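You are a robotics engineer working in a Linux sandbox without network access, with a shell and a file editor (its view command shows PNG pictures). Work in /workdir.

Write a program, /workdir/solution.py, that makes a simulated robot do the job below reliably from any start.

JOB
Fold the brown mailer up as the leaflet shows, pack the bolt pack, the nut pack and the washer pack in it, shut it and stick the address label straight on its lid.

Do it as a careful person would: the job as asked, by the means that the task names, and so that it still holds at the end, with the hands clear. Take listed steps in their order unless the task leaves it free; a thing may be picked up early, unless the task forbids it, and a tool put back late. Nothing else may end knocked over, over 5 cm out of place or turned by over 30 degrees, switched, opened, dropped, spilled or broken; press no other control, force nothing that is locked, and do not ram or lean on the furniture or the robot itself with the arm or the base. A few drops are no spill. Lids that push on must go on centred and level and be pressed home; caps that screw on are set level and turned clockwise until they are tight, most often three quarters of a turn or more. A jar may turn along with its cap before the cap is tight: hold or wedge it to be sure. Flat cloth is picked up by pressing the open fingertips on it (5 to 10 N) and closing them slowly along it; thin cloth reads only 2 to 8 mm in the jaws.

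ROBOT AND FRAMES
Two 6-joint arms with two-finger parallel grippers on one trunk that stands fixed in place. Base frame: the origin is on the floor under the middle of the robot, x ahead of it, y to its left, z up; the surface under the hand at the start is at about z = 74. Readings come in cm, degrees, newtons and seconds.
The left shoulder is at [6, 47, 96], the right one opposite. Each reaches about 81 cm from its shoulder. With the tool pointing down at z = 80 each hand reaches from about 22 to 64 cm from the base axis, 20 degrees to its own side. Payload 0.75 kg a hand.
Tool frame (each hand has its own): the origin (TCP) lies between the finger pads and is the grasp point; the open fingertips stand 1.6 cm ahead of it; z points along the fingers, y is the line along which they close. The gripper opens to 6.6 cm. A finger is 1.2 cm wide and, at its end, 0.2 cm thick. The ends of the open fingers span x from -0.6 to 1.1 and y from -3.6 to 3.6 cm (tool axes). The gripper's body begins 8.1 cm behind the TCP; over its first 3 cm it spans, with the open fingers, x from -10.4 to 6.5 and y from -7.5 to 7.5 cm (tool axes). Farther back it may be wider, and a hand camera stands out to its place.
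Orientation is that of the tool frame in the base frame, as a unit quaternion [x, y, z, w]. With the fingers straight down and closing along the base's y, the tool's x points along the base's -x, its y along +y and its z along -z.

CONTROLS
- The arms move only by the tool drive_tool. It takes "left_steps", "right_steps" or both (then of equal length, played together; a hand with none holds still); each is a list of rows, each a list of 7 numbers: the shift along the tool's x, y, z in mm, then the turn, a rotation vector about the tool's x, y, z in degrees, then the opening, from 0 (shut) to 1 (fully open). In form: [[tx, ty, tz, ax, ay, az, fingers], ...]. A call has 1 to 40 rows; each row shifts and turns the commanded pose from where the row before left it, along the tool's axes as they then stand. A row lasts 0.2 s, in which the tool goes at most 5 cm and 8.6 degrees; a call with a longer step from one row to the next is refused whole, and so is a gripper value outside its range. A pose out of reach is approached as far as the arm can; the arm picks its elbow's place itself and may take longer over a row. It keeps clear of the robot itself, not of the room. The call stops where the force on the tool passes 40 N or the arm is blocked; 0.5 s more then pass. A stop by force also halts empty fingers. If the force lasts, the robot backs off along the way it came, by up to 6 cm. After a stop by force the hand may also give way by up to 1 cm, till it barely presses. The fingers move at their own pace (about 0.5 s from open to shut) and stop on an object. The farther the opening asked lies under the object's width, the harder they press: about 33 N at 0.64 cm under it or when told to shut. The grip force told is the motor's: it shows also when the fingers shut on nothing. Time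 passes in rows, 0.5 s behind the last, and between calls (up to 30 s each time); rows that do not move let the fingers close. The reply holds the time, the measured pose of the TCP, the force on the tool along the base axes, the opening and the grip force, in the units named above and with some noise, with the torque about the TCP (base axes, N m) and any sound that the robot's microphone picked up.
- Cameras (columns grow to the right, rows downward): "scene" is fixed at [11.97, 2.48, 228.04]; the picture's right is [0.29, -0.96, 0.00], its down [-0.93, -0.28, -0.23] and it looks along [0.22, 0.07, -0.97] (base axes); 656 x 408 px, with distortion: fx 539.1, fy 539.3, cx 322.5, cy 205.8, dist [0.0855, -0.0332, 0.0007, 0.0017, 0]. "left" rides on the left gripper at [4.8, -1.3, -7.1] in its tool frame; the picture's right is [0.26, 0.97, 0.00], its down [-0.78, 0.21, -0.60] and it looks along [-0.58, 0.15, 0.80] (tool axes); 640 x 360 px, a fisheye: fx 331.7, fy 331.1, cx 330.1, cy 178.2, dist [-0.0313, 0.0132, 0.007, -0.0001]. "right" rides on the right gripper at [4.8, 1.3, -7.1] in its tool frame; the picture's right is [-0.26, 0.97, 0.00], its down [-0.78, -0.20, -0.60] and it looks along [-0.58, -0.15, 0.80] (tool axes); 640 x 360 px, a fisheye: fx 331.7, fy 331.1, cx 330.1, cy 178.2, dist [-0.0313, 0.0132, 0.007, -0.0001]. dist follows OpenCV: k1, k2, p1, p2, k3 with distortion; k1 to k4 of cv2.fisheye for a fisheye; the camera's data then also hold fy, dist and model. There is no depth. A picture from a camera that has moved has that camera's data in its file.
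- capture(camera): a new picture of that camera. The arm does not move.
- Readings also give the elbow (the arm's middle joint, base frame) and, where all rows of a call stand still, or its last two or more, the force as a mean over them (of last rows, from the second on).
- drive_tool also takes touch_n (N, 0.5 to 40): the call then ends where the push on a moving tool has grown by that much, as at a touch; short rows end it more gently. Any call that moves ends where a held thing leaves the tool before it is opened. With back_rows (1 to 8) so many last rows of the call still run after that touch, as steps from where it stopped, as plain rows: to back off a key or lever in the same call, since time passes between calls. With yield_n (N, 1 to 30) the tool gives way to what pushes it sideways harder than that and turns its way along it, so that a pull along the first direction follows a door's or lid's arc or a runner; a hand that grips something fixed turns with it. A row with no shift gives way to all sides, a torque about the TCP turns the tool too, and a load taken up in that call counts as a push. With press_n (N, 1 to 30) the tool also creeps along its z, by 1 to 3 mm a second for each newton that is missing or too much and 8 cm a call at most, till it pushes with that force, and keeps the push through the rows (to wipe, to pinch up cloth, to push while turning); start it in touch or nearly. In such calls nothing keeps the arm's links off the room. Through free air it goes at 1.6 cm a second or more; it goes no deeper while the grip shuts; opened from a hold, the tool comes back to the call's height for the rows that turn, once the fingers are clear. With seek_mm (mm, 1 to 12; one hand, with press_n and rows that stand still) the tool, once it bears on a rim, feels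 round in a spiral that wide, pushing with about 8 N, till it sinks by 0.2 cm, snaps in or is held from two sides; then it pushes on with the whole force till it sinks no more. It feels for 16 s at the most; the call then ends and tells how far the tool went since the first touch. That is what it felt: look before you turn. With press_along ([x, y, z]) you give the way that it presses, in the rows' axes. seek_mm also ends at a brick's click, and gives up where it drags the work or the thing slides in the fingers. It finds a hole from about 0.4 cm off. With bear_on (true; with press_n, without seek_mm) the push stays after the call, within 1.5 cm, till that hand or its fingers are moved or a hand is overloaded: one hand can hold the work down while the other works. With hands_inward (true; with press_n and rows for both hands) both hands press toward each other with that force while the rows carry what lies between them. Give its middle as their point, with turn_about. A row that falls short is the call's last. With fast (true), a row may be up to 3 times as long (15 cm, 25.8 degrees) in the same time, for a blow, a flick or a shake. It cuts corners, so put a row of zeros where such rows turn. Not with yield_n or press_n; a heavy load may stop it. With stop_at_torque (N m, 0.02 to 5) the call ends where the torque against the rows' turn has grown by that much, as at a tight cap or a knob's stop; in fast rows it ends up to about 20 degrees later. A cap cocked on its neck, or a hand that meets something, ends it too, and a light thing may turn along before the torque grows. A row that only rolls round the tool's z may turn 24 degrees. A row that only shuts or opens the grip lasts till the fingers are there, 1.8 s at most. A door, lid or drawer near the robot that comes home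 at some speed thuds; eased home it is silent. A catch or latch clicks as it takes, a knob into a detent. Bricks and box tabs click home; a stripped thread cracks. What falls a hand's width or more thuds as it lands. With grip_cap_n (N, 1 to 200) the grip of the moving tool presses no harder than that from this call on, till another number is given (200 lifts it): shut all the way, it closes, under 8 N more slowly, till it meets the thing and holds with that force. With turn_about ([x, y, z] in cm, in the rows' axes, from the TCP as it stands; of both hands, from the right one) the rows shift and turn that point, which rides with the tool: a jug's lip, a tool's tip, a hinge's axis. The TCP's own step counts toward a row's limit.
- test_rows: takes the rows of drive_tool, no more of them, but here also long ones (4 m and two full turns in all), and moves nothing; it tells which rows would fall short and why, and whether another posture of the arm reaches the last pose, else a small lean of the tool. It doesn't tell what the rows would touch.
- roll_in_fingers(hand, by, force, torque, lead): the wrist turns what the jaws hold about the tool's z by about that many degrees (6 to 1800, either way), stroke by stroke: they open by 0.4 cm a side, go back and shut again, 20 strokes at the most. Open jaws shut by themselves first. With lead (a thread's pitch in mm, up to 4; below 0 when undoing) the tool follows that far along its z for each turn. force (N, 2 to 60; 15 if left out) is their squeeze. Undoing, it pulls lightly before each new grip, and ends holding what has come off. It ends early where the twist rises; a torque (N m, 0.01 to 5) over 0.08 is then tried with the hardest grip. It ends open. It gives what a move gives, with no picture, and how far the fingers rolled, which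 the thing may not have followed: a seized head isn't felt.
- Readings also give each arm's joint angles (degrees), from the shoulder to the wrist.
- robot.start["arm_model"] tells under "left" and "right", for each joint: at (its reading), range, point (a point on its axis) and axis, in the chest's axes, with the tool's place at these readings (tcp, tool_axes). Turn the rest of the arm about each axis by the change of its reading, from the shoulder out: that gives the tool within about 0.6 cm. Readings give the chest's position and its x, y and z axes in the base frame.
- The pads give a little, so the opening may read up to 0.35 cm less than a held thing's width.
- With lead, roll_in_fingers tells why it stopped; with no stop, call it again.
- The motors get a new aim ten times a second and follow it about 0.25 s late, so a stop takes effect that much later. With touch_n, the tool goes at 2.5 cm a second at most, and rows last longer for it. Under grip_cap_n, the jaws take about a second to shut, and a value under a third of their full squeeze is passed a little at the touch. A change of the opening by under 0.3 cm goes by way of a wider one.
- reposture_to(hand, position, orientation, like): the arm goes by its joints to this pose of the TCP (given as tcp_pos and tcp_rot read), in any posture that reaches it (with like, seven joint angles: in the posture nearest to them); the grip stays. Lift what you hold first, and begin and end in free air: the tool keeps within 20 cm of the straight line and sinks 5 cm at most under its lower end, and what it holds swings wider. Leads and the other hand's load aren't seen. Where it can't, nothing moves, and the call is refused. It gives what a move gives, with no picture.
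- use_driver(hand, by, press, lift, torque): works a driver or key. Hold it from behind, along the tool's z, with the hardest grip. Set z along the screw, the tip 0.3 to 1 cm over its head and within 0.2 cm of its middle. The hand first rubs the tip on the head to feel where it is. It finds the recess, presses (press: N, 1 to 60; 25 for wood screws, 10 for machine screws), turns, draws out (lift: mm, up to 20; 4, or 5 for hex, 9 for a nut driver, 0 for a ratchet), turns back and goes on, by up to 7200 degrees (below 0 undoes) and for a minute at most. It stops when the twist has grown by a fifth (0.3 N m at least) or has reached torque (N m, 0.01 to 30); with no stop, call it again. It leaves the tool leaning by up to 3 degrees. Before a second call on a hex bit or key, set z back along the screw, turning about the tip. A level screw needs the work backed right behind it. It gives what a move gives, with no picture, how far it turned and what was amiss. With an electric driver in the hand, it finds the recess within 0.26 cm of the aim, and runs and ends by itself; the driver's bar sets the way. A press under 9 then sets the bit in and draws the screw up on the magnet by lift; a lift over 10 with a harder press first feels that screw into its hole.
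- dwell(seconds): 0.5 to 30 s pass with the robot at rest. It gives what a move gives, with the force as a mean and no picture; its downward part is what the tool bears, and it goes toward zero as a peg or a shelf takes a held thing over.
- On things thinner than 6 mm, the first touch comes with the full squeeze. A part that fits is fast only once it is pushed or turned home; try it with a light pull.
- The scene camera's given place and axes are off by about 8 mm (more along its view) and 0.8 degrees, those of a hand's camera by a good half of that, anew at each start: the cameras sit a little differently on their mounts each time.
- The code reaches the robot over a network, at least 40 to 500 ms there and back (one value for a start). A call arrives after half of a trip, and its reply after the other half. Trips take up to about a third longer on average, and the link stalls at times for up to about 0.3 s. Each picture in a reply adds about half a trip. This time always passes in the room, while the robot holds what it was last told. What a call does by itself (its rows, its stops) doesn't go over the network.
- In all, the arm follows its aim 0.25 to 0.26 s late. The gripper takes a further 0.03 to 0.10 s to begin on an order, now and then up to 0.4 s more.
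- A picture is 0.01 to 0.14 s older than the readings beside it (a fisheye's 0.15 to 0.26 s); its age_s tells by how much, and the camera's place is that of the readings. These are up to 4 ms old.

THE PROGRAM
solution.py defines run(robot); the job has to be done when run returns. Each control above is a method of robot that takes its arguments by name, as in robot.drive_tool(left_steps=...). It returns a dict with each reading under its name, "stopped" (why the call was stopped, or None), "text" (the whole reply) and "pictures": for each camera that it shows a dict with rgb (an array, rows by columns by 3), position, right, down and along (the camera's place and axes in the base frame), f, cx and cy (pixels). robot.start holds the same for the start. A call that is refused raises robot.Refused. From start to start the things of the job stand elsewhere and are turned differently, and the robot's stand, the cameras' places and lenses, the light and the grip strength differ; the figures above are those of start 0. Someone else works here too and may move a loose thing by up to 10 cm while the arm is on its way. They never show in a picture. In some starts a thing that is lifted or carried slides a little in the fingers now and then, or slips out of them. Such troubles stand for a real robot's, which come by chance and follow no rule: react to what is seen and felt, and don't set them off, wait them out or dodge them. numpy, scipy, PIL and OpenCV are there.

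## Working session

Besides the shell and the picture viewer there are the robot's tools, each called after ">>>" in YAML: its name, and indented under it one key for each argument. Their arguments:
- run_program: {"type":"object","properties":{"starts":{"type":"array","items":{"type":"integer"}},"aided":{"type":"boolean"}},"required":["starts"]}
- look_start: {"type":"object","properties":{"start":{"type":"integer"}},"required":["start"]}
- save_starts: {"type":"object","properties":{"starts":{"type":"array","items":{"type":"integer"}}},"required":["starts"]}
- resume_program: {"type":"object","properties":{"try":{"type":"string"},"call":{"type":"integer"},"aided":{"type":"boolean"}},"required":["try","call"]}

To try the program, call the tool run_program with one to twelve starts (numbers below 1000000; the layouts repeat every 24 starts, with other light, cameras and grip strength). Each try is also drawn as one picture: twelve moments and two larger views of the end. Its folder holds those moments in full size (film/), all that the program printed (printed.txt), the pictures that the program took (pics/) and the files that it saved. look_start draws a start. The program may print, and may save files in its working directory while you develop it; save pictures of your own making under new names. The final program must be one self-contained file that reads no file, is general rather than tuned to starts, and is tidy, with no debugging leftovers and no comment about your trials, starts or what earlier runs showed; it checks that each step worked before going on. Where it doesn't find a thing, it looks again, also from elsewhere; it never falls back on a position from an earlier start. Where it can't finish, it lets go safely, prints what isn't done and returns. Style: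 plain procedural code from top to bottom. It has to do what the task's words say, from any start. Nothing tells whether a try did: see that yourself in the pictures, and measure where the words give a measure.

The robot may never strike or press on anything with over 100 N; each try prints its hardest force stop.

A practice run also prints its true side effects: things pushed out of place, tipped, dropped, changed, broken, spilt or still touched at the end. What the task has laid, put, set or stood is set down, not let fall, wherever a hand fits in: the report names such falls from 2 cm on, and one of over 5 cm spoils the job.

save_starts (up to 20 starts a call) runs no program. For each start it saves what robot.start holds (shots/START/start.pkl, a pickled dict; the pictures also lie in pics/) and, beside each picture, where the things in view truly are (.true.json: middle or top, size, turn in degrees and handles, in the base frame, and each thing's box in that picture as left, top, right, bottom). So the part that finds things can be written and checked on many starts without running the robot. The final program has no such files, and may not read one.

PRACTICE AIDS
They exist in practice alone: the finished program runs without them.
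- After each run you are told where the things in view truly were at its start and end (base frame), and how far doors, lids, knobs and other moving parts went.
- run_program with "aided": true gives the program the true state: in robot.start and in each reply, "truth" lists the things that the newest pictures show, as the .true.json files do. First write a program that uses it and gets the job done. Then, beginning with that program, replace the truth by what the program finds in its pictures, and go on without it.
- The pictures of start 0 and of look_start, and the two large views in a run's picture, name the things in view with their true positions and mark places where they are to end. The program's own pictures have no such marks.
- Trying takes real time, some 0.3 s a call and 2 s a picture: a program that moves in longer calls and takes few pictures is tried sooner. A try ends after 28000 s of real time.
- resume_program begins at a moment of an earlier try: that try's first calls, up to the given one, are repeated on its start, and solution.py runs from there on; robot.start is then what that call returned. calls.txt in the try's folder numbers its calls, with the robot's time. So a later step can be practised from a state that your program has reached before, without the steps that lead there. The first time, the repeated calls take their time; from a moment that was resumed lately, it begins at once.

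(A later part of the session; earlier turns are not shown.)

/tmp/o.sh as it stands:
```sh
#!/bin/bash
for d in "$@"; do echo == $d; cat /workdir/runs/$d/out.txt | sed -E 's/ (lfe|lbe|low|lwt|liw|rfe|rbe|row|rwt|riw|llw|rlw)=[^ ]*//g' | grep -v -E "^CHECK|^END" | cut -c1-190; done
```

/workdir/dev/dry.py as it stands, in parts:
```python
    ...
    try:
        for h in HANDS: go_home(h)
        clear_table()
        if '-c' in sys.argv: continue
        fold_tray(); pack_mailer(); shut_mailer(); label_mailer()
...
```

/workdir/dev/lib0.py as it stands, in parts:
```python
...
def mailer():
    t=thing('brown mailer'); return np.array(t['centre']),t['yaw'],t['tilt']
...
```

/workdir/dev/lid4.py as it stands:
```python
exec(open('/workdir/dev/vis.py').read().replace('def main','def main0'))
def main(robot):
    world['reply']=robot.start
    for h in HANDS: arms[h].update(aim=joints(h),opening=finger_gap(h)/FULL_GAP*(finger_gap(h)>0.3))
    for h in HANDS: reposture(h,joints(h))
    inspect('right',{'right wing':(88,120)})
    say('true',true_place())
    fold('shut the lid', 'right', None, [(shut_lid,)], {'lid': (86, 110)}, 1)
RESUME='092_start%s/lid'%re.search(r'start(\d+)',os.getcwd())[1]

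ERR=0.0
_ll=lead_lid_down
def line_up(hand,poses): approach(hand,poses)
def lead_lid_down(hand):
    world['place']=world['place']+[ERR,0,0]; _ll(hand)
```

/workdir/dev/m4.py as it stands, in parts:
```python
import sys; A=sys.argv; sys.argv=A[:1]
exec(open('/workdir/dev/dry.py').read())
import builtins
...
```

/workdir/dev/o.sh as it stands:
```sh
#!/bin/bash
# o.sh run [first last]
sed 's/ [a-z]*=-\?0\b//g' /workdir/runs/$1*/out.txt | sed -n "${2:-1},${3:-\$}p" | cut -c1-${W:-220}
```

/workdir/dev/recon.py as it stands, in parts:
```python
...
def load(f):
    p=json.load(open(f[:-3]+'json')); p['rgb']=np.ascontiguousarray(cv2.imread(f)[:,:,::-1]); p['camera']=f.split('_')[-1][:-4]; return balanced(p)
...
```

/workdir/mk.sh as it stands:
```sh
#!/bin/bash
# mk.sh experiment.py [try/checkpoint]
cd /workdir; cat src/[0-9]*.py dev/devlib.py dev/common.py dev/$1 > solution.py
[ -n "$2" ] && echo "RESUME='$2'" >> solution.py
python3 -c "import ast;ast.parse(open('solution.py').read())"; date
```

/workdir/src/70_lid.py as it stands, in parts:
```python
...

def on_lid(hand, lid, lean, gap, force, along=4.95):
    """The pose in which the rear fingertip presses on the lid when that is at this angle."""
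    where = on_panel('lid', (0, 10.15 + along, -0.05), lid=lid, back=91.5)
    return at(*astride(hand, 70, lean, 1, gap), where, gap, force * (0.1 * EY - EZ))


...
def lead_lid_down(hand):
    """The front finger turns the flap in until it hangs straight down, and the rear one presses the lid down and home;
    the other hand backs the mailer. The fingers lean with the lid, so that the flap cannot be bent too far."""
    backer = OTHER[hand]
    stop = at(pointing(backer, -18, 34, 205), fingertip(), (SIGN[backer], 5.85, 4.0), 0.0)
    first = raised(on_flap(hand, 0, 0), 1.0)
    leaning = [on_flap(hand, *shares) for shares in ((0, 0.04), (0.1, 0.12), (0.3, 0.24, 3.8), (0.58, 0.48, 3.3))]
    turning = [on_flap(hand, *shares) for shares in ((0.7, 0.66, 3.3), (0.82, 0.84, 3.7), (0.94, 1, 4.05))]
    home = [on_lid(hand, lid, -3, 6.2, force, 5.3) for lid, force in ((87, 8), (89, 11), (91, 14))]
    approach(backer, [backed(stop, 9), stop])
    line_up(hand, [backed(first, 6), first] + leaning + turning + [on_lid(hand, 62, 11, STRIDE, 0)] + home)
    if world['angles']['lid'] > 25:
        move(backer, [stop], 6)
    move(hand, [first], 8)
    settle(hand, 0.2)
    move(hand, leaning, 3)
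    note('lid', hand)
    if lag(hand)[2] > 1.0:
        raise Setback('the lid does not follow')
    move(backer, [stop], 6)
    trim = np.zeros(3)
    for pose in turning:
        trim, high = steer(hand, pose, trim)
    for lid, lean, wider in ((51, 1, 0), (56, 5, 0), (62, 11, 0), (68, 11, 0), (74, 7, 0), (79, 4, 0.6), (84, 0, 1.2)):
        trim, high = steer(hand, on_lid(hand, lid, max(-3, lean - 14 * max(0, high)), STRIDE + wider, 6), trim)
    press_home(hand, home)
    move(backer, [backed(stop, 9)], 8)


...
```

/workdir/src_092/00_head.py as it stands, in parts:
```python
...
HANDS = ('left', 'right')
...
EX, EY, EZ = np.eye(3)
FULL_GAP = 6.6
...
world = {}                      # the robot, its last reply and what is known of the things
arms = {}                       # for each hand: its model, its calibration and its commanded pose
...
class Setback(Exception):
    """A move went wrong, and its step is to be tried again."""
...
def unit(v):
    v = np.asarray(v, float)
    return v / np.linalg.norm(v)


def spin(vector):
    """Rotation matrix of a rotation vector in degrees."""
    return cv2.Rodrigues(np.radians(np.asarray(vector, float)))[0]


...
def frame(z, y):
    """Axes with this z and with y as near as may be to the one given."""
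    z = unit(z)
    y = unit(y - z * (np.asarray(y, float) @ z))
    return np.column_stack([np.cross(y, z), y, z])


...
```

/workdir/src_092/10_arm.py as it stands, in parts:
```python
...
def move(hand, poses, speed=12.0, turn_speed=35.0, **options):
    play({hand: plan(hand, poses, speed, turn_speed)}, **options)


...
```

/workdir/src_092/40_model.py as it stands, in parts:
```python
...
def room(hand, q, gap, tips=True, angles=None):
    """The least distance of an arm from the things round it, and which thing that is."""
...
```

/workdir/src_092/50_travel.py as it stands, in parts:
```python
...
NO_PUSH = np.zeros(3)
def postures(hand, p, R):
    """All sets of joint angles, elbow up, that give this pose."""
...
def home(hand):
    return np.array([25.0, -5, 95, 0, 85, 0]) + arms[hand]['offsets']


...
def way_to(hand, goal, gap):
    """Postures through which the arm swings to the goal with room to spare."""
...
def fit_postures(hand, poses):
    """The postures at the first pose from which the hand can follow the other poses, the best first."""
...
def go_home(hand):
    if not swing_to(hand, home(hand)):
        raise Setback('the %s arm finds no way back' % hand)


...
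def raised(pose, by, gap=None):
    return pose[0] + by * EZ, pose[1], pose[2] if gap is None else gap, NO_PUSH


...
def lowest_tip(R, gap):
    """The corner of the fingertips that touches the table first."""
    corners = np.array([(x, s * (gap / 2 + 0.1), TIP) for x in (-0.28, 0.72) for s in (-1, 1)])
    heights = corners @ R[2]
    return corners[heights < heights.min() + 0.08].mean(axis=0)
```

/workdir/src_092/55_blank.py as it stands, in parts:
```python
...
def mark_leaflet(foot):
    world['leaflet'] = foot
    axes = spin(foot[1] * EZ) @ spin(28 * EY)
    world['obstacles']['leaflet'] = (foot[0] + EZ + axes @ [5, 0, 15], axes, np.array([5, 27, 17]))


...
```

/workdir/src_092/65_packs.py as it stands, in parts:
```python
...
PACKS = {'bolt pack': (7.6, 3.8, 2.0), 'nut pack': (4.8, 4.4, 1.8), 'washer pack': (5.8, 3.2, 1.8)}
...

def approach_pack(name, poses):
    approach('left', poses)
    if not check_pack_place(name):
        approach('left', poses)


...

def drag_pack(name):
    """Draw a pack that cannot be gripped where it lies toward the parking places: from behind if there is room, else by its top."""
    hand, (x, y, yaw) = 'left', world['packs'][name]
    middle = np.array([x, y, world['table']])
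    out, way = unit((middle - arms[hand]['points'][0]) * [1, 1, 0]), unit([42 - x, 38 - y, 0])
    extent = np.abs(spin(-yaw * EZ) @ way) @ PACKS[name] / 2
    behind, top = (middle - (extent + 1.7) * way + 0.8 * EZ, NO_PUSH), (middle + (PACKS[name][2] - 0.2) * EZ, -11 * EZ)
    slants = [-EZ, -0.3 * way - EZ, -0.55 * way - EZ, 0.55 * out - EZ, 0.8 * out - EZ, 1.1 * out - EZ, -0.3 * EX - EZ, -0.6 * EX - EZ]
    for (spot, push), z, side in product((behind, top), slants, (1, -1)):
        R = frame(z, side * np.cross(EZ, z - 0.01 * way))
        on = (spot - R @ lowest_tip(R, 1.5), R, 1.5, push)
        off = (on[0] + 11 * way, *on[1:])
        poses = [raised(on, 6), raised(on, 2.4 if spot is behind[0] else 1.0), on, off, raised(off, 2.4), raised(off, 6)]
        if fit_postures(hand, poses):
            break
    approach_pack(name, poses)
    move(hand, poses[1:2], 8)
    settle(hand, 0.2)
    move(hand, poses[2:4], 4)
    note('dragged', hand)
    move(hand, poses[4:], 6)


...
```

```bash
cd /workdir; /tmp/o.sh $(ls runs|tail -1) | sed -E 's/ BODY [a-z ]+ -?[0-9.]+//g; s/ F\[[^]]*\]//g'
```

```text
== 095_start148
   inspect 542 [ 42.5   2.  -93.1] q0.91  {'right wing': (95, 97), 'back': (86, 86), 'lid': (0, 0)}
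true [ 42.33   1.87 -93.03]
548 t935 lid r lag[ 0.2 -0.2  0.1] g3.37 | ([42.3, 1.9, 74.1], -93.0, 0) fw=87 l=27 tf=97
   miss [-0.03 -0.01 -0.23] [0. 0. 0.]
550 t940 steered r lag[-0.  -0.  -0.2] g2.81 l lag[0.1 0.1 0.2] g0.00 | ([42.2, 1.9, 74.1], -94.0, 0) fw=87 bw=92 l=39 tf=116
   miss [ 0.07 -0.01  0.02] [0.02 0.01 0.16]
551 t941 steered r lag[ 0.1 -0.  -0.1] g3.80 l lag[0.1 0.  0.2] g0.00 | ([42.4, 1.9, 74.1], -94.0, 0) fw=87 bw=92 l=41 tf=114
   miss [-0.04  0.   -0.05] [-0.03  0.02  0.15]
552 t943 steered r lag[-0.  -0.  -0.2] g4.09 l lag[0.1 0.  0.2] g0.00 | ([42.4, 1.9, 74.1], -94.0, 0) fw=87 bw=92 l=46 tf=120
   miss [-0.19 -0.02 -0.05] [0.   0.02 0.18]
553 t944 steered r lag[-0.2 -0.  -0.2] g4.75 l lag[ 0.1 -0.   0.2] g0.00 | ([42.4, 1.9, 74.1], -94.0, 0) fw=87 bw=92 l=51 tf=121
   miss [ 0.04 -0.03 -0.01] [0.13 0.03 0.22]
554 t946 steered r lag[-0.1 -0.1 -0.2] g4.32 l lag[ 0.1 -0.   0.2] g0.00 | ([42.2, 1.9, 74.1], -94.0, 0) fw=87 bw=92 l=54 tf=132
   miss [ 0.16 -0.06  0.04] [0.11 0.05 0.22]
555 t947 steered r lag[ 0.1 -0.1 -0.2] g4.29 l lag[ 0.1 -0.   0.2] g0.00 | ([42.2, 1.9, 74.1], -94.0, 0) fw=87 bw=92 l=59 tf=134
   miss [ 0.21 -0.14  0.03] [-0.01  0.1   0.19]
556 t949 steered r lag[ 0.2 -0.2 -0.2] g4.62 l lag[ 0.1 -0.1  0.2] g0.00 | ([41.9, 1.9, 74.1], -94.0, 0) fw=87 bw=92 l=62 tf=134
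   miss [ 0.45 -0.1   0.65] [-0.15  0.19  0.17]
557 t950 steered r lag[ 0.6 -0.3  0.5] g4.59 l lag[ 0.1 -0.1  0.2] g0.00 | ([41.9, 1.9, 74.1], -94.0, 0) fw=87 bw=92 l=60 tf=135
   miss [0.75 0.   0.97] [-0.47  0.26 -0.28]
558 t951 steered r lag[ 1.2 -0.3  1.3] g5.45 l lag[ 0.1 -0.1  0.2] g0.00 | ([41.9, 2.0, 74.1], -94.0, 0) fw=87 bw=92 l=58 tf=128
   miss [0.38 0.05 0.64] [-0.99  0.26 -0.96]
559 t953 steered r lag[ 1.4 -0.2  1.6] g6.17 l lag[ 0.1 -0.1  0.2] g0.00 | ([41.8, 2.0, 74.1], -94.0, 0) fw=87 bw=92 l=71 tf=112
560 t955 home r lag[ 0.6 -0.2  0.1] g6.20 | ([41.6, 1.8, 74.1], -95.0, 0) fw=87 bw=92 l=91 tf=91
   inspect 570 [ 41.5   1.9 -94.5] q1.00  {'lid': (89, 90), 'back': (91, 92)}
570 t971 DONE shut the lid  | ([41.5, 1.8, 74.1], -95.0, 0) bw=92 l=90
```

```bash
cd /workdir; python3 - <<'E'
p='src/70_lid.py'; s=open(p).read()
s=s.replace("((0.7, 0.66, 3.3), (0.82, 0.84, 3.7), (0.94, 1, 4.05))","((0.7, 0.66, 3.65), (0.82, 0.84, 4.0), (0.94, 1))")
s=s.replace("along=4.95","along=5.12")
s=s.replace("(68, 11, 0), (74, 7, 0), (79, 4, 0.6), (84, 0, 1.2))","(68, 11, 0.35), (74, 8, 0.8), (79, 5, 1.25), (84, 1, 1.8))")
open(p,'w').write(s)
E
sed -i 's/^ERR=.*/ERR=-0.75/' dev/lid4.py; ./mk.sh lid4.py
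```

```text
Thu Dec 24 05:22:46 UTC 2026
```

>>> resume_program:
  try: "092_start148"
  call: 535
  aided: true

```text
start 148: the program ran to its end; ended at 969 s after 35 calls; force stops 0; side effects: none; picture: runs/096_start148/film.png
truly, at the start (base frame, cm): brown mailer middle [43.3, -5.8, 74.1], turned -162.0 degrees; bolt pack middle [51.0, 37.4, 75.0], turned -168.0 degrees; brown mailer inside top [43.4, -6.2, 74.3], turned -162.0 degrees; nut pack middle [36.6, 14.1, 74.9], turned -34.0 degrees; washer pack middle [54.1, 29.2, 74.9], turned 157.0 degrees; address label middle [53.2, -38.4, 81.5], turned -75.0 degrees; brown mailer right outer wall middle [32.7, -9.3, 74.1], turned to -0.0 degrees (shut 90.0, open 0.0); brown mailer right wall top middle [30.1, -10.2, 74.1], turned to -0.0 degrees (shut 90.0, open 0.0); brown mailer right front ear middle [31.0, -1.9, 74.1], turned to -0.0 degrees (shut 90.0, open 0.0); brown mailer right inner wall middle [27.4, -11.0, 74.1], turned to -0.0 degrees (shut 90.0, open 0.0); brown mailer right back ear middle [35.7, -16.2, 74.1], turned to 0.0 degrees (shut 90.0, open 0.0); brown mailer front wall middle [40.9, 1.4, 74.1], turned to 0.0 degrees (shut 90.0, open 0.0); brown mailer back wall middle [45.7, -13.1, 74.1], turned to -0.0 degrees (shut 90.0, open 0.0); brown mailer right lid wing middle [39.3, -23.2, 74.1], turned to 0.0 degrees (shut 90.0, open 0.0); brown mailer lid middle [48.0, -20.2, 74.1], turned to -0.0 degrees (shut 90.0, open 0.0); brown mailer left outer wall middle [53.9, -2.4, 74.1], turned to -0.0 degrees (shut 90.0, open 0.0)
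truly, at the end (base frame, cm): brown mailer middle [41.9, 1.8, 74.1], turned -93.0 degrees; bolt pack middle [42.7, 4.9, 75.3], turned 176.0 degrees; brown mailer inside top [42.3, 1.8, 74.3], turned -93.0 degrees; washer pack middle [42.7, 4.5, 77.2], turned -2.0 degrees; address label middle [53.2, -38.4, 81.5], turned -75.0 degrees; brown mailer left back ear middle [45.3, 9.9, 76.5], turned to 89.4 degrees (shut 90.0, open 0.0); brown mailer left wall top middle [42.4, 10.1, 79.2], turned to 84.6 degrees (shut 90.0, open 0.0); brown mailer left lid wing middle [42.4, 9.0, 77.1], turned to 96.7 degrees (shut 90.0, open 0.0); brown mailer left inner wall middle [42.4, 9.7, 76.8], turned to 94.5 degrees (shut 90.0, open 0.0); brown mailer left outer wall middle [42.4, 10.4, 76.7], turned to 89.4 degrees (shut 90.0, open 0.0); brown mailer back wall middle [47.0, 1.5, 76.7], turned to 91.2 degrees (shut 90.0, open 0.0); brown mailer lid middle [42.0, 1.8, 78.9], turned to 91.5 degrees (shut 90.0, open 0.0); brown mailer left front ear middle [39.3, 10.2, 76.7], turned to 89.5 degrees (shut 90.0, open 0.0); brown mailer right wall top middle [41.4, -6.4, 79.1], turned to 94.0 degrees (shut 90.0, open 0.0); brown mailer right front ear middle [38.3, -6.2, 76.7], turned to 89.5 degrees (shut 90.0, open 0.0); brown mailer right lid wing middle [41.5, -5.4, 77.1], turned to 97.0 degrees (shut 90.0, open 0.0)
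truly, parts that move: brown mailer right outer wall turns from 90 (shut) to 0 (open) degrees: -0 at the start, -0 to 89.4 on the way, 89.4 at the end; brown mailer right wall top turns from 90 (shut) to 0 (open) degrees: -0 at the start, -0 to 94.1 on the way, 94 at the end; brown mailer right front ear turns from 90 (shut) to 0 (open) degrees: -0 at the start, -0 to 89.5 on the way, 89.5 at the end; brown mailer right inner wall turns from 90 (shut) to 0 (open) degrees: -0 at the start, -0 to 85.1 on the way, 85.1 at the end; brown mailer right back ear turns from 90 (shut) to 0 (open) degrees: 0 at the start, 0 to 0 on the way, 0 at the end; brown mailer front wall turns from 90 (shut) to 0 (open) degrees: 0 at the start, 0 to 87.2 on the way, 85.1 at the end; brown mailer back wall turns from 90 (shut) to 0 (open) degrees: -0 at the start, -0 to 91.5 on the way, 91.2 at the end; brown mailer right lid wing turns from 90 (shut) to 0 (open) degrees: 0 at the start, 0 to 97 on the way, 97 at the end
```

```bash
cd /workdir; /tmp/o.sh $(ls runs|tail -1) | sed -E 's/ BODY [a-z ]+ -?[0-9.]+//g; s/ F\[[^]]*\]//g'; cat dev/lay.py; cat runs/092_start146/printed.txt
```

```text
== 096_start148
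   inspect 542 [ 42.6   2.  -93.1] q0.94  {'right wing': (95, 97), 'back': (86, 86), 'lid': (0, 0)}
true [ 42.33   1.87 -93.03]
548 t935 lid r lag[ 0.4 -0.3  0. ] g3.30 | ([42.3, 1.9, 74.1], -93.0, 0) fw=87 l=31 tf=89
   miss [ 0.09 -0.03 -0.05] [0. 0. 0.]
550 t939 steered r lag[ 0.1 -0.  -0. ] g4.03 l lag[0.1 0.1 0.2] g0.00 | ([42.3, 1.9, 74.1], -93.0, 0) fw=87 bw=92 l=38 tf=92
   miss [-0.08 -0.02 -0.1 ] [-0.06  0.02  0.03]
551 t940 steered r lag[-0.  -0.  -0.1] g4.29 l lag[0.1 0.1 0.2] g0.00 | ([42.3, 1.9, 74.1], -93.0, 0) fw=87 bw=92 l=44 tf=100
   miss [ 0.02 -0.04 -0.1 ] [-0.    0.04  0.1 ]
552 t942 steered r lag[ 0.  -0.1 -0.2] g4.39 l lag[0.1 0.  0.2] g0.00 | ([42.4, 1.8, 74.1], -93.0, 0) fw=87 bw=92 l=49 tf=109
   miss [ 0.12 -0.05 -0.05] [-0.02  0.07  0.17]
553 t944 steered r lag[ 0.1 -0.1 -0.2] g4.59 l lag[0.2 0.  0.2] g0.00 | ([42.4, 1.8, 74.1], -93.0, 0) fw=87 bw=92 l=54 tf=114
   miss [ 0.17 -0.07 -0.07] [-0.1   0.11  0.21]
554 t945 steered r lag[ 0.3 -0.2 -0.3] g4.55 l lag[ 0.2 -0.   0.2] g0.00 | ([42.4, 1.8, 74.1], -93.0, 0) fw=87 bw=92 l=59 tf=114
   miss [ 0.12 -0.06 -0.09] [-0.22  0.16  0.26]
555 t946 steered r lag[ 0.3 -0.2 -0.4] g4.59 l lag[ 0.2 -0.   0.2] g0.00 | ([42.4, 1.8, 74.1], -93.0, 0) fw=87 bw=92 l=65 tf=113
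   miss [ 0.21 -0.16  0.06] [-0.3   0.2   0.32]
556 t947 steered r lag[ 0.5 -0.4 -0.3] g4.92 l lag[ 0.2 -0.   0.2] g0.00 | ([42.4, 1.7, 74.1], -93.0, 0) fw=87 bw=92 l=68 tf=105
   miss [ 0.15 -0.15  0.05] [-0.45  0.31  0.28]
557 t949 steered r lag[ 0.6 -0.5 -0.2] g5.31 l lag[ 0.1 -0.   0.2] g0.00 | ([41.9, 1.8, 74.1], -93.0, 0) fw=85 bw=92 l=73 tf=98
   miss [ 0.16 -0.16 -0.11] [-0.55  0.41  0.24]
558 t950 steered r lag[ 0.7 -0.6 -0.4] g5.68 l lag[ 0.1 -0.1  0.2] g0.00 | ([41.9, 1.8, 74.1], -93.0, 0) fw=85 bw=92 l=80 tf=96
   miss [ 0.3  -0.11 -0.07] [-0.67  0.52  0.32]
559 t952 steered r lag[ 1.  -0.6 -0.4] g6.20 l lag[ 0.2 -0.   0.2] g0.00 | ([41.9, 1.8, 74.1], -93.0, 0) fw=85 bw=92 l=85 tf=93
560 t953 home r lag[ 0.3 -0.2 -0. ] g6.07 | ([41.9, 1.8, 74.1], -93.0, 0) fw=85 bw=92 l=91 tf=88
   inspect 570 [ 41.9   2.  -93.6] q0.98  {'lid': (89, 92), 'back': (91, 91)}
570 t969 DONE shut the lid  | ([41.9, 1.8, 74.1], -93.0, 0) bw=91 l=92
import json,glob
def layout(n):
    T={}
    for f in sorted(glob.glob(f'/workdir/shots/{n}/pics/*.true.json')):
        j=json.load(open(f)); j=j if isinstance(j,list) else j.get('things',j)
        for t in j: T[t['name']]=t
    return {k:np.r_[t['centre'][:2],t['yaw']] for k,t in T.items() if 'centre' in t and 'yaw' in t}
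lay the washer pack aside: the left hand finds no way to [62.9 18.7 83.2]
lay the washer pack aside: the left hand finds no way to [62.9 18.7 83.2]
lay the washer pack aside: the left hand finds no way to [62.9 18.7 83.2]
lay the washer pack aside: the left hand finds no way to [62.9 18.7 83.2]
Stopped (could not lay the washer pack aside). Not done: clear the table, fold the tray, pack the packs, shut the mailer, stick the label on.
```

```bash
cd /workdir; sed -i 's/along=5.12/along=5.22/' src/70_lid.py; grep -n "def clear_of_obstacles" -A8 src/*.py; grep -n "def room" -A22 src/*.py; grep -n "def mark_leaflet" -A12 src/*.py; python3 - <<'E'
s=open('dev/dry.py').read()
s=s[:s.index("    try:\n        for h in HANDS: go_home(h)")]
s+='''    for h in HANDS: go_home(h)
    exec(open('/tmp/body.py').read())
'''
open('dev/dry2.py','w').write(s)
E
cat > /tmp/body.py <<'E'
print(world['leaflet'],world['packs'])
name='washer pack'; world['packs'][name]=np.array([61.8,19.7,159.]); world['what']='lay pack'
hand, (x, y, yaw) = 'left', world['packs'][name]
middle = np.array([x, y, world['table']])
out, way = unit((middle - arms[hand]['points'][0]) * [1, 1, 0]), unit([42 - x, 38 - y, 0])
extent = np.abs(spin(-yaw * EZ) @ way) @ PACKS[name] / 2
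behind, top = (middle - (extent + 1.7) * way + 0.8 * EZ, NO_PUSH), (middle + (PACKS[name][2] - 0.2) * EZ, -11 * EZ)
slants = [-EZ, -0.3 * way - EZ, -0.55 * way - EZ, 0.55 * out - EZ, 0.8 * out - EZ, 1.1 * out - EZ, -0.3 * EX - EZ, -0.6 * EX - EZ, 0.5*EX-EZ, 0.8*EX-EZ]
for (spot, push), z, side in product((behind, top), slants, (1, -1)):
    R = frame(z, side * np.cross(EZ, z - 0.01 * way))
    on = (spot - R @ lowest_tip(R, 1.5), R, 1.5, push)
    off = (on[0] + 11 * way, *on[1:])
    poses = [raised(on, 6), raised(on, 2.4 if spot is behind[0] else 1.0), on, off, raised(off, 2.4), raised(off, 6)]
    Q=postures(hand,*poses[0][:2]); F=fit_postures(hand,poses)
    print(spot is behind[0],z.round(1),side,poses[0][0].round(1),[(round(room(hand,q,1.5)[0],1),room(hand,q,1.5)[1]) for q in Q],len(F),[way_to(hand,q,6.6) is not None for q in F])
E
python3 dev/dry2.py 146
```

```text
src/40_model.py:97:def clear_of_obstacles(hand, q, gap):
src/40_model.py-98-    centres, radii = arm_balls(hand, q, gap)
src/40_model.py-99-    return all(np.min(values - radii) > (2.7 if name == 'trunk' else 0.3) for name, values in obstacle_distances(centres).items())
src/40_model.py-100-
src/40_model.py-101-
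src/40_model.py-102-def arms_apart(left, right):
src/40_model.py-103-    (a, a_radii), (b, b_radii) = arm_balls('left', left, 0.0), arm_balls('right', right, 0.0)
src/40_model.py-104-    return np.min(np.linalg.norm(a[:, None] - b, axis=2) - a_radii[:, None] - b_radii)
src/40_model.py-105-
src/40_model.py:107:def room(hand, q, gap, tips=True, angles=None):
src/40_model.py-108-    """The least distance of an arm from the things round it, and which thing that is."""
src/40_model.py-109-    centres, radii = arm_balls(hand, q, gap)
src/40_model.py-110-    other_centres, other_radii = arm_balls(OTHER[hand], arms[OTHER[hand]]['aim'], arms[OTHER[hand]]['opening'] * FULL_GAP)
src/40_model.py-111-    distances = {} if world['place'] is None else panel_distances(centres, angles)
src/40_model.py-112-    distances['table'] = centres[:, 2] - world['table']
src/40_model.py-113-    distances.update(obstacle_distances(centres))
src/40_model.py-114-    if not tips:
src/40_model.py-115-        for values in distances.values():
src/40_model.py-116-            values[TIP_BALLS] = 99
src/40_model.py-117-    distances['other arm'] = np.min(np.linalg.norm(centres[:, None] - other_centres, axis=2) - other_radii, axis=1)
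src/40_model.py-118-    return min((np.min(values - radii), name) for name, values in distances.items())
src/40_model.py-119-
src/40_model.py-120-
--
src/50_travel.py:118:    def roomy(q):
src/50_travel.py-119-        pairs = [{hand: q, OTHER[hand]: other} for other in (arms[OTHER[hand]]['aim'], *others)]
src/50_travel.py-120-        return room(hand, q, FULL_GAP)[0] > 2.0 and clear_of_obstacles(hand, q, FULL_GAP) and all(arms_apart(**pair) > 5 for pair in pairs)
src/50_travel.py-121-
src/50_travel.py-122-    for nearer in (0, 6, 12):
src/50_travel.py-123-        spot, choices = eye + nearer * unit((shoulder - eye) * [1, 1, 0]) + 0.4 * nearer * EZ, []
src/50_travel.py-124-        for roll, dip in product(range(0, 360, 40), (0, 9)):
src/50_travel.py-125-            R = frame(target - spot, EX + 0.1 * EY) @ spin(roll * EZ) @ spin(-dip * EX) @ mount.T
src/50_travel.py-126-            hidden = 1 - share_in_sight(hand, (points - spot) @ R + lens)
src/50_travel.py-127-            choices += [(np.abs(q - arms[hand]['aim']) @ [1, 1, 1, 0.7, 0.7, 0.5] + 0.3 * abs(q[3]) + 500 * hidden, q)
src/50_travel.py-128-                        for q in postures(hand, spot - R @ lens, R)]
src/50_travel.py-129-        for _, q in sorted(choices, key=lambda choice: choice[0]):
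src/50_travel.py-130-            if roomy(q) and swing_to(hand, q, FULL_GAP):
src/50_travel.py-131-                return look(hand)
src/50_travel.py-132-    raise Setback('the %s camera cannot get a view of %s' % (hand, np.round(target)))
src/50_travel.py-133-
src/50_travel.py-134-
src/50_travel.py-135-def look_down(hand, spot, height, radius):
src/50_travel.py-136-    """A picture of what lies round a spot, taken from this high above it and a little nearer to the robot."""
src/50_travel.py-137-    ring = np.array([spin(turn * EZ) @ [k * radius, 0, 0] for turn in range(0, 360, 30) for k in (0.4, 1)])
src/50_travel.py-138-    return look_from(hand, spot + height * (EZ - 0.15 * EX), spot + ring)
src/50_travel.py-139-
src/50_travel.py-140-
src/55_blank.py:56:def mark_leaflet(foot):
src/55_blank.py-57-    world['leaflet'] = foot
src/55_blank.py-58-    axes = spin(foot[1] * EZ) @ spin(28 * EY)
src/55_blank.py-59-    world['obstacles']['leaflet'] = (foot[0] + EZ + axes @ [5, 0, 15], axes, np.array([5, 27, 17]))
src/55_blank.py-60-
src/55_blank.py-61-
src/55_blank.py-62-def mark_label(label):
src/55_blank.py-63-    world['label'] = label
src/55_blank.py-64-    axes = spin(label[2] * EZ)
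src/55_blank.py-65-    world['obstacles']['feeder'] = (np.r_[label[:2], label[3] - 4] + axes @ [0, 4.6, 0], axes, np.array([6, 5.7, 3.7]))
src/55_blank.py-66-
src/55_blank.py-67-
src/55_blank.py-68-def feeder_edge():
START 146 leaflet 64 feeder -36 [ 33.3 -13.9 -73. ] views [5, 5]
(array([64.5,  0. , 74. ]), np.float64(0.0)) {'bolt pack': array([40.3,  4.2, 68. ]), 'nut pack': array([  30.7,   12.6, -127. ]), 'washer pack': array([ 56.5,  21.1, 157. ])}
True [-0. -0. -1.] 1 [65.6 16.2 82.5] [] 0 []
True [-0. -0. -1.] -1 [65.3 16.5 82.5] [] 0 []
True [ 0.2 -0.2 -1. ] 1 [65.6 16.2 82.6] [] 0 []
True [ 0.2 -0.2 -1. ] -1 [65.3 16.5 82.5] [] 0 []
True [ 0.4 -0.4 -1. ] 1 [65.3 16.4 82.6] [(np.float64(1.0), 'leaflet'), (np.float64(1.0), 'leaflet')] 0 []
True [ 0.4 -0.4 -1. ] -1 [65.  16.7 82.4] [(np.float64(1.0), 'leaflet'), (np.float64(1.0), 'leaflet')] 0 []
True [ 0.5 -0.2 -1. ] 1 [65.3 16.4 82.6] [(np.float64(1.1), 'leaflet')] 0 []
True [ 0.5 -0.2 -1. ] -1 [64.9 16.6 82.4] [] 0 []
True [ 0.7 -0.4 -1. ] 1 [65.  16.5 82.6] [(np.float64(1.3), 'leaflet')] 0 []
True [ 0.7 -0.4 -1. ] -1 [64.7 16.7 82.3] [] 0 []
True [ 1.  -0.5 -1. ] 1 [64.8 16.7 82.5] [(np.float64(1.4), 'leaflet')] 0 []
True [ 1.  -0.5 -1. ] -1 [64.5 16.8 82.2] [(np.float64(1.4), 'leaflet'), (np.float64(1.4), 'leaflet')] 0 []
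True [-0.3 -0.  -1. ] 1 [65.3 16.3 82.6] [] 0 []
True [-0.3 -0.  -1. ] -1 [65.7 16.3 82.5] [] 0 []
True [-0.6 -0.  -1. ] 1 [65.7 16.3 82.6] [] 0 []
True [-0.6 -0.  -1. ] -1 [66.1 16.3 82.4] [] 0 []
True [ 0.5  0.  -1. ] 1 [65.3 16.3 82.6] [(np.float64(1.4), 'leaflet'), (np.float64(1.4), 'leaflet')] 0 []
True [ 0.5  0.  -1. ] -1 [65.  16.3 82.4] [(np.float64(1.4), 'leaflet'), (np.float64(1.4), 'leaflet')] 0 []
True [ 0.8  0.  -1. ] 1 [65.  16.3 82.6] [(np.float64(1.6), 'leaflet'), (np.float64(1.6), 'leaflet')] 0 []
True [ 0.8  0.  -1. ] -1 [64.6 16.3 82.3] [(np.float64(1.6), 'leaflet'), (np.float64(1.6), 'leaflet')] 0 []
False [-0. -0. -1.] 1 [62.  19.6 83.3] [] 0 []
False [-0. -0. -1.] -1 [61.6 19.8 83.3] [] 0 []
False [ 0.2 -0.2 -1. ] 1 [61.9 19.6 83.4] [(np.float64(4.5), 'leaflet')] 1 [True]
False [ 0.2 -0.2 -1. ] -1 [61.6 19.8 83.3] [(np.float64(4.5), 'leaflet')] 1 [True]
False [ 0.4 -0.4 -1. ] 1 [61.7 19.8 83.4] [(np.float64(4.6), 'leaflet'), (np.float64(4.6), 'leaflet')] 2 [True, True]
False [ 0.4 -0.4 -1. ] -1 [61.4 20.1 83.2] [(np.float64(4.6), 'leaflet'), (np.float64(4.6), 'leaflet')] 2 [True, True]
False [ 0.5 -0.2 -1. ] 1 [61.6 19.8 83.4] [(np.float64(4.7), 'leaflet')] 1 [True]
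False [ 0.5 -0.2 -1. ] -1 [61.3 20.  83.2] [] 0 []
False [ 0.7 -0.4 -1. ] 1 [61.4 19.9 83.4] [(np.float64(4.9), 'leaflet')] 0 []
False [ 0.7 -0.4 -1. ] -1 [61.  20.1 83.1] [] 0 []
False [ 1.  -0.5 -1. ] 1 [61.1 20.  83.3] [(np.float64(5.0), 'leaflet')] 1 [True]
False [ 1.  -0.5 -1. ] -1 [60.8 20.2 83. ] [] 0 []
False [-0.3 -0.  -1. ] 1 [61.6 19.7 83.4] [] 0 []
False [-0.3 -0.  -1. ] -1 [62.  19.7 83.3] [] 0 []
False [-0.6 -0.  -1. ] 1 [62.1 19.7 83.4] [] 0 []
False [-0.6 -0.  -1. ] -1 [62.4 19.7 83.2] [] 0 []
False [ 0.5  0.  -1. ] 1 [61.7 19.7 83.4] [(np.float64(5.0), 'leaflet'), (np.float64(5.0), 'leaflet')] 2 [True, True]
False [ 0.5  0.  -1. ] -1 [61.3 19.7 83.2] [(np.float64(5.0), 'leaflet'), (np.float64(5.0), 'leaflet')] 2 [True, True]
False [ 0.8  0.  -1. ] 1 [61.3 19.7 83.4] [(np.float64(5.2), 'leaflet'), (np.float64(5.2), 'leaflet')] 2 [True, True]
False [ 0.8  0.  -1. ] -1 [61.  19.7 83.1] [(np.float64(5.2), 'leaflet'), (np.float64(5.2), 'leaflet')] 2 [True, True]
```

```bash
cd /workdir; python3 - <<'E'
p='src/65_packs.py'; s=open(p).read()
old=s[s.index("    slants = [-EZ, -0.3 * way"):s.index("    approach_pack(name, poses)\n    move(hand, poses[1:2], 8)")]
new='''    slants = (0 * EX, -0.3 * way, -0.55 * way, 0.55 * out, 0.8 * out, 1.1 * out, -0.3 * EX, -0.6 * EX, 0.5 * EX, 0.9 * EX, 1.3 * EX, -0.9 * way)
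    for (spot, push), slant, side in product((behind, top), slants, (1, -1)):
        R = frame(slant - EZ, side * np.cross(EZ, slant - 0.01 * way))
        on = (spot - R @ lowest_tip(R, 1.5), R, 1.5, push)
        off = (on[0] + 11 * way, *on[1:])
        poses = [raised(on, 6), raised(on, 2.4 if spot is behind[0] else 1.0), on, off, raised(off, 2.4), raised(off, 6)]
        if any(way_to(hand, q, FULL_GAP) for q in fit_postures(hand, poses)):
            break
    else:
        raise Setback('the %s is out of reach' % name)
'''
s=s.replace(old,new); open(p,'w').write(s)
E
cat > /tmp/body.py <<'E'
name='washer pack'; world['what']='lay pack'
for lx in (61.5,64.5):
  mark_leaflet((np.array([lx,0,74.]),0.0)); out=[]
  for x,y in ((62.3,18.7),(64,19),(60,10),(62,8),(63,28),(66,30),(60,0)):
    if x>lx+1 and y<25: continue
    world['packs'][name]=np.array([x,y,159.]); arms['left']['aim']=home('left')
    try: _dp(name); out.append((x,y,'ok'))
    except Setback as e: out.append((x,y,str(e)[-14:]))
  print(lx,out)
E
timeout 100 python3 dev/dry2.py 146; python3 - <<'E'
import json
j=json.load(open('/workdir/shots/146/pics/000_scene.true.json'))
print([t for t in j['things'] if 'leaf' in t['name']])
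E
```

```text
START 146 leaflet 64 feeder -36 [ 33.3 -13.9 -73. ] views [5, 5]
   lay pack l drag_pack LEAFLET 0.7
   lay pack l drag_pack LEAFLET 0.9
   lay pack l drag_pack LEAFLET 0.9
61.5 [(62.3, 18.7, 's out of reach'), (60, 10, 'ok'), (62, 8, 's out of reach'), (63, 28, 's out of reach'), (66, 30, '5.1 33.6 77.4]'), (60, 0, 'ok')]
   lay pack l drag_pack LEAFLET 0.9
   lay pack l drag_pack LEAFLET 0.5
   lay pack l drag_pack LEAFLET 0.8
64.5 [(62.3, 18.7, 'ok'), (64, 19, 'ok'), (60, 10, 'ok'), (62, 8, 'ok'), (63, 28, 'ok'), (66, 30, 'ok'), (60, 0, 'ok')]
[]
```

```bash
cd /workdir; ls runs/092_start146/film runs/092_start146/pics | grep -v json | tr '\n' ' '; grep -n "def leaflet_foot" -A32 src/*.py | cut -d- -f3- | cut -c1-190; python3 - <<'E'
import cv2,glob,numpy as np
a=cv2.imread(sorted(glob.glob('/workdir/runs/092_start146/film/*'))[-1]); b=cv2.imread(sorted(glob.glob('/workdir/runs/092_start146/pics/*_left.png'))[-1])
cv2.imwrite('/tmp/m.png',np.hstack([a,cv2.resize(b,(711,400))]))
E
```

```text
runs/092_start146/film: 00_0s.png 01_5s.png 02_12s.png 03_24s.png 04_35s.png 05_46s.png 06_53s.png 07_66s.png 08_81s.png 09_97s.png 10_106s.png 11_112s.png  runs/092_start146/pics: 000_left.png 000_right.png 000_scene.png 006_scene.png 009_left.png 013_left.png 016_left.png 020_left.png 024_left.png 029_right.png 033_right.png 036_right.png 040_right.png 044_right.png 049_right.png 052_right.png 056_right.png 060_left.png 063_left.png 067_left.png 072_left.png 077_left.png 082_left.png 087_left.png src/55_blank.py:32:def leaflet_foot(pictures, near=None):
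    """The point and the direction of the leaflet's lower edge, 1 cm above the table, from where white paper borders on the mat."""
    points = []
    for picture in pictures:
        _, mat, smooth = card_and_mat(picture)
        light = smooth.min(axis=2)
        white = (light > 1.3 * np.median(smooth[mat].max(axis=1))) & (light > 0.72 * smooth.max(axis=2))
        white = cv2.morphologyEx(white.astype(np.uint8), cv2.MORPH_OPEN, np.ones((2, 2), np.uint8))
        y, x = np.nonzero((cv2.dilate(white, np.ones((3, 3), np.uint8)) > white) & (cv2.dilate(mat.astype(np.uint8), np.ones((5, 5), np.uint8)) > 0))
        if len(x):
            points.append(on_plane(camera_pose(picture), to_rays(picture, np.c_[x, y]), world['table'] + 1.0)[:, :2])
    points = np.unique(np.round(np.vstack(points + [np.zeros((0, 2))]) * 2), axis=0) / 2
    points = points[(np.abs(points[:, 1]) < 45) & (np.abs(points[:, 0] - (near[0][0] if near else 68)) < (8 if near else 22))]
    best = (16, None)
    for slant in np.arange(-16, 17, 1.0):
        along, across = (points @ spin(slant * EZ)[:2, :2]).T[::-1]
        for x in np.arange(46, 90, 0.5):
            covered = np.unique(np.round(along[np.abs(across - x) < 0.6]))
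            score = len(covered) - 0.6 * max(0, x - 76) * 2
            if score > best[0]:
                best = (score, (spin(slant * EZ) @ [x, np.median(covered), 0] + world['table'] * EZ, slant))
    return best[1]


def mark_leaflet(foot):
    world['leaflet'] = foot
    axes = spin(foot[1] * EZ) @ spin(28 * EY)
    world['obstacles']['leaflet'] = (foot[0] + EZ + axes @ [5, 0, 15], axes, np.array([5, 27, 17]))


def mark_label(label):
    world['label'] = label
    axes = spin(label[2] * EZ)
```

View /tmp/m.png

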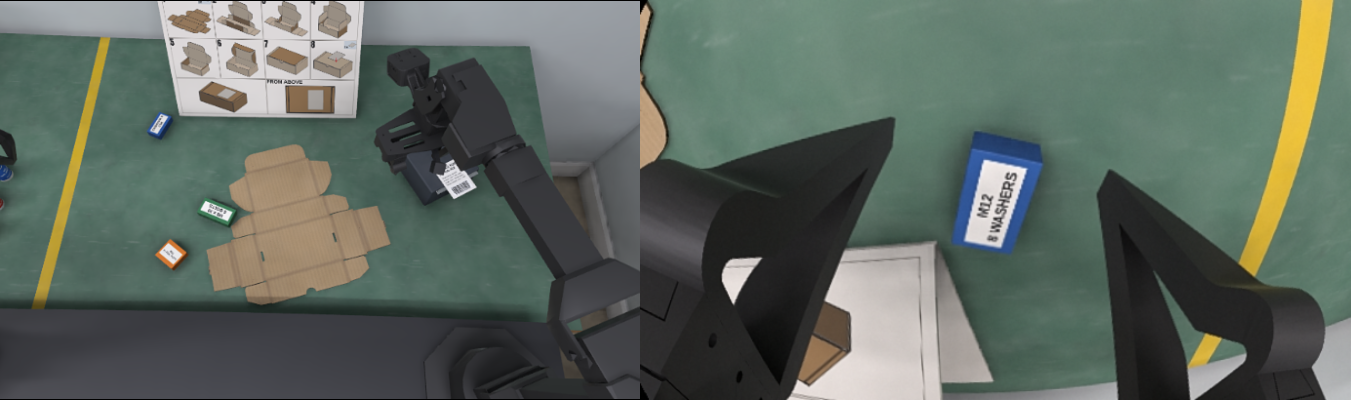

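```bash
cd /workdir; grep -n "world\['leaflet'\]" src/*.py | cut -c1-170; python3 - <<'E'
p='src/65_packs.py'; s=open(p).read()
s=s.replace('''def drag_pack(name):''','''def trim_leaflet(pack):
    """A pack that lies level with the leaflet's foot shows where the leaflet ends."""
    (foot, slant), (_, axes, half) = world['leaflet'], world['obstacles']['leaflet']
    ahead, aside, _ = (pack - foot) @ spin(slant * EZ)
    if ahead > -1.5 and 12 < aside < half[1] + 3:
        mark_leaflet((foot - (half[1] + 3 - aside) * axes[:, 1], slant))


def drag_pack(name):''')
s=s.replace('''    middle = np.array([x, y, world['table']])
    out, way''','''    middle = np.array([x, y, world['table']])
    trim_leaflet(middle)
    out, way''')
open(p,'w').write(s)
E
sed -i 's/^  mark_leaflet((np.array(\[lx,0,74.\]),0.0)); out=\[\]/  out=[]/; s/^    if x>lx+1 and y<25: continue/    mark_leaflet((np.array([lx,-4,74.]),0.0))/; s/((62.3,18.7),(64,19),(60,10),(62,8),(63,28),(66,30),(60,0))/((62.3,18.7),(64,19.5),(60,19),(58.5,8),(63,28))/; s/(61.5,64.5)/(61.5,63,64.5)/' /tmp/body.py; timeout 100 python3 dev/dry2.py 146
```

```text
src/55_blank.py:57:    world['leaflet'] = foot
src/55_blank.py:83:    foot, slant = world['leaflet']
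src/55_blank.py:99:    x = np.clip(world['leaflet'][0][0] - 15, 43.7, 44.5)
src/60_fold.py:191:        mark_leaflet((world['leaflet'][0] - 0.8 * EX, world['leaflet'][1]))
START 146 leaflet 64 feeder -36 [ 33.3 -13.9 -73. ] views [5, 5]
   lay pack l drag_pack LEAFLET 1.0
   lay pack l drag_pack LEAFLET 0.6
61.5 [(62.3, 18.7, 'ok'), (64, 19.5, 'ok'), (60, 19, 'ok'), (58.5, 8, 'ok'), (63, 28, 'ok')]
   lay pack l drag_pack LEAFLET 0.9
   lay pack l drag_pack LEAFLET 0.7
   lay pack l drag_pack LEAFLET 0.3
63 [(62.3, 18.7, 'ok'), (64, 19.5, 'ok'), (60, 19, 'ok'), (58.5, 8, 'ok'), (63, 28, 'ok')]
   lay pack l drag_pack LEAFLET 0.3
   lay pack l drag_pack LEAFLET 0.7
64.5 [(62.3, 18.7, 'ok'), (64, 19.5, 'ok'), (60, 19, 'ok'), (58.5, 8, 'ok'), (63, 28, 'ok')]
```

```bash
cd /workdir; python3 - <<'E'
p='src/70_lid.py'; s=open(p).read()
s=s.replace('''    the other hand backs the mailer. The fingers lean with the lid, so that the flap cannot be bent too far."""''','''    the other hand backs the mailer. The fingers close in at first, so that the flap cannot slip out between them,
    and lean with the lid, so that it cannot be bent too far."""''')
open(p,'w').write(s)
E
(python3 dev/dry.py 4 > /tmp/d1.txt &  python3 dev/dry.py 9 > /tmp/d2.txt; wait); cat /tmp/d1.txt /tmp/d2.txt | cut -c1-150; python3 dev/final.py; python3 -m pyflakes solution.py 2>/dev/null | head; wc -l solution.py; cp -r src src_097; cp solution.py src_097/final.py
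```

```text
START 4 leaflet 73 feeder -30 [  43.3   -5.8 -162. ] views [5, 5]
   first place [ 41.5   0.3 -90. ]
   stroke 10 10 [50.99  4.5  76.14] [ 39.47 -23.81  76.14]
   NOT DONE lift the front wall
   pitch 25
   time 659 cpu 19
START 9 leaflet 62 feeder -22 [ 35.3  -9.4 -79. ] views [5, 5]
   first place [ 35.25  -1.67 -65.  ]
   stroke 5 5 [32.25  6.71 76.  ] [ 38.65 -25.57  76.  ]
   NOT DONE lift the front wall
   pitch 25
   time 663 cpu 19
undefined set()
unused {'pixel'}
unused in find_fingertips {'pixel'}
twice set() lines 2486 longest 155 over 140: 17
2486 solution.py
```

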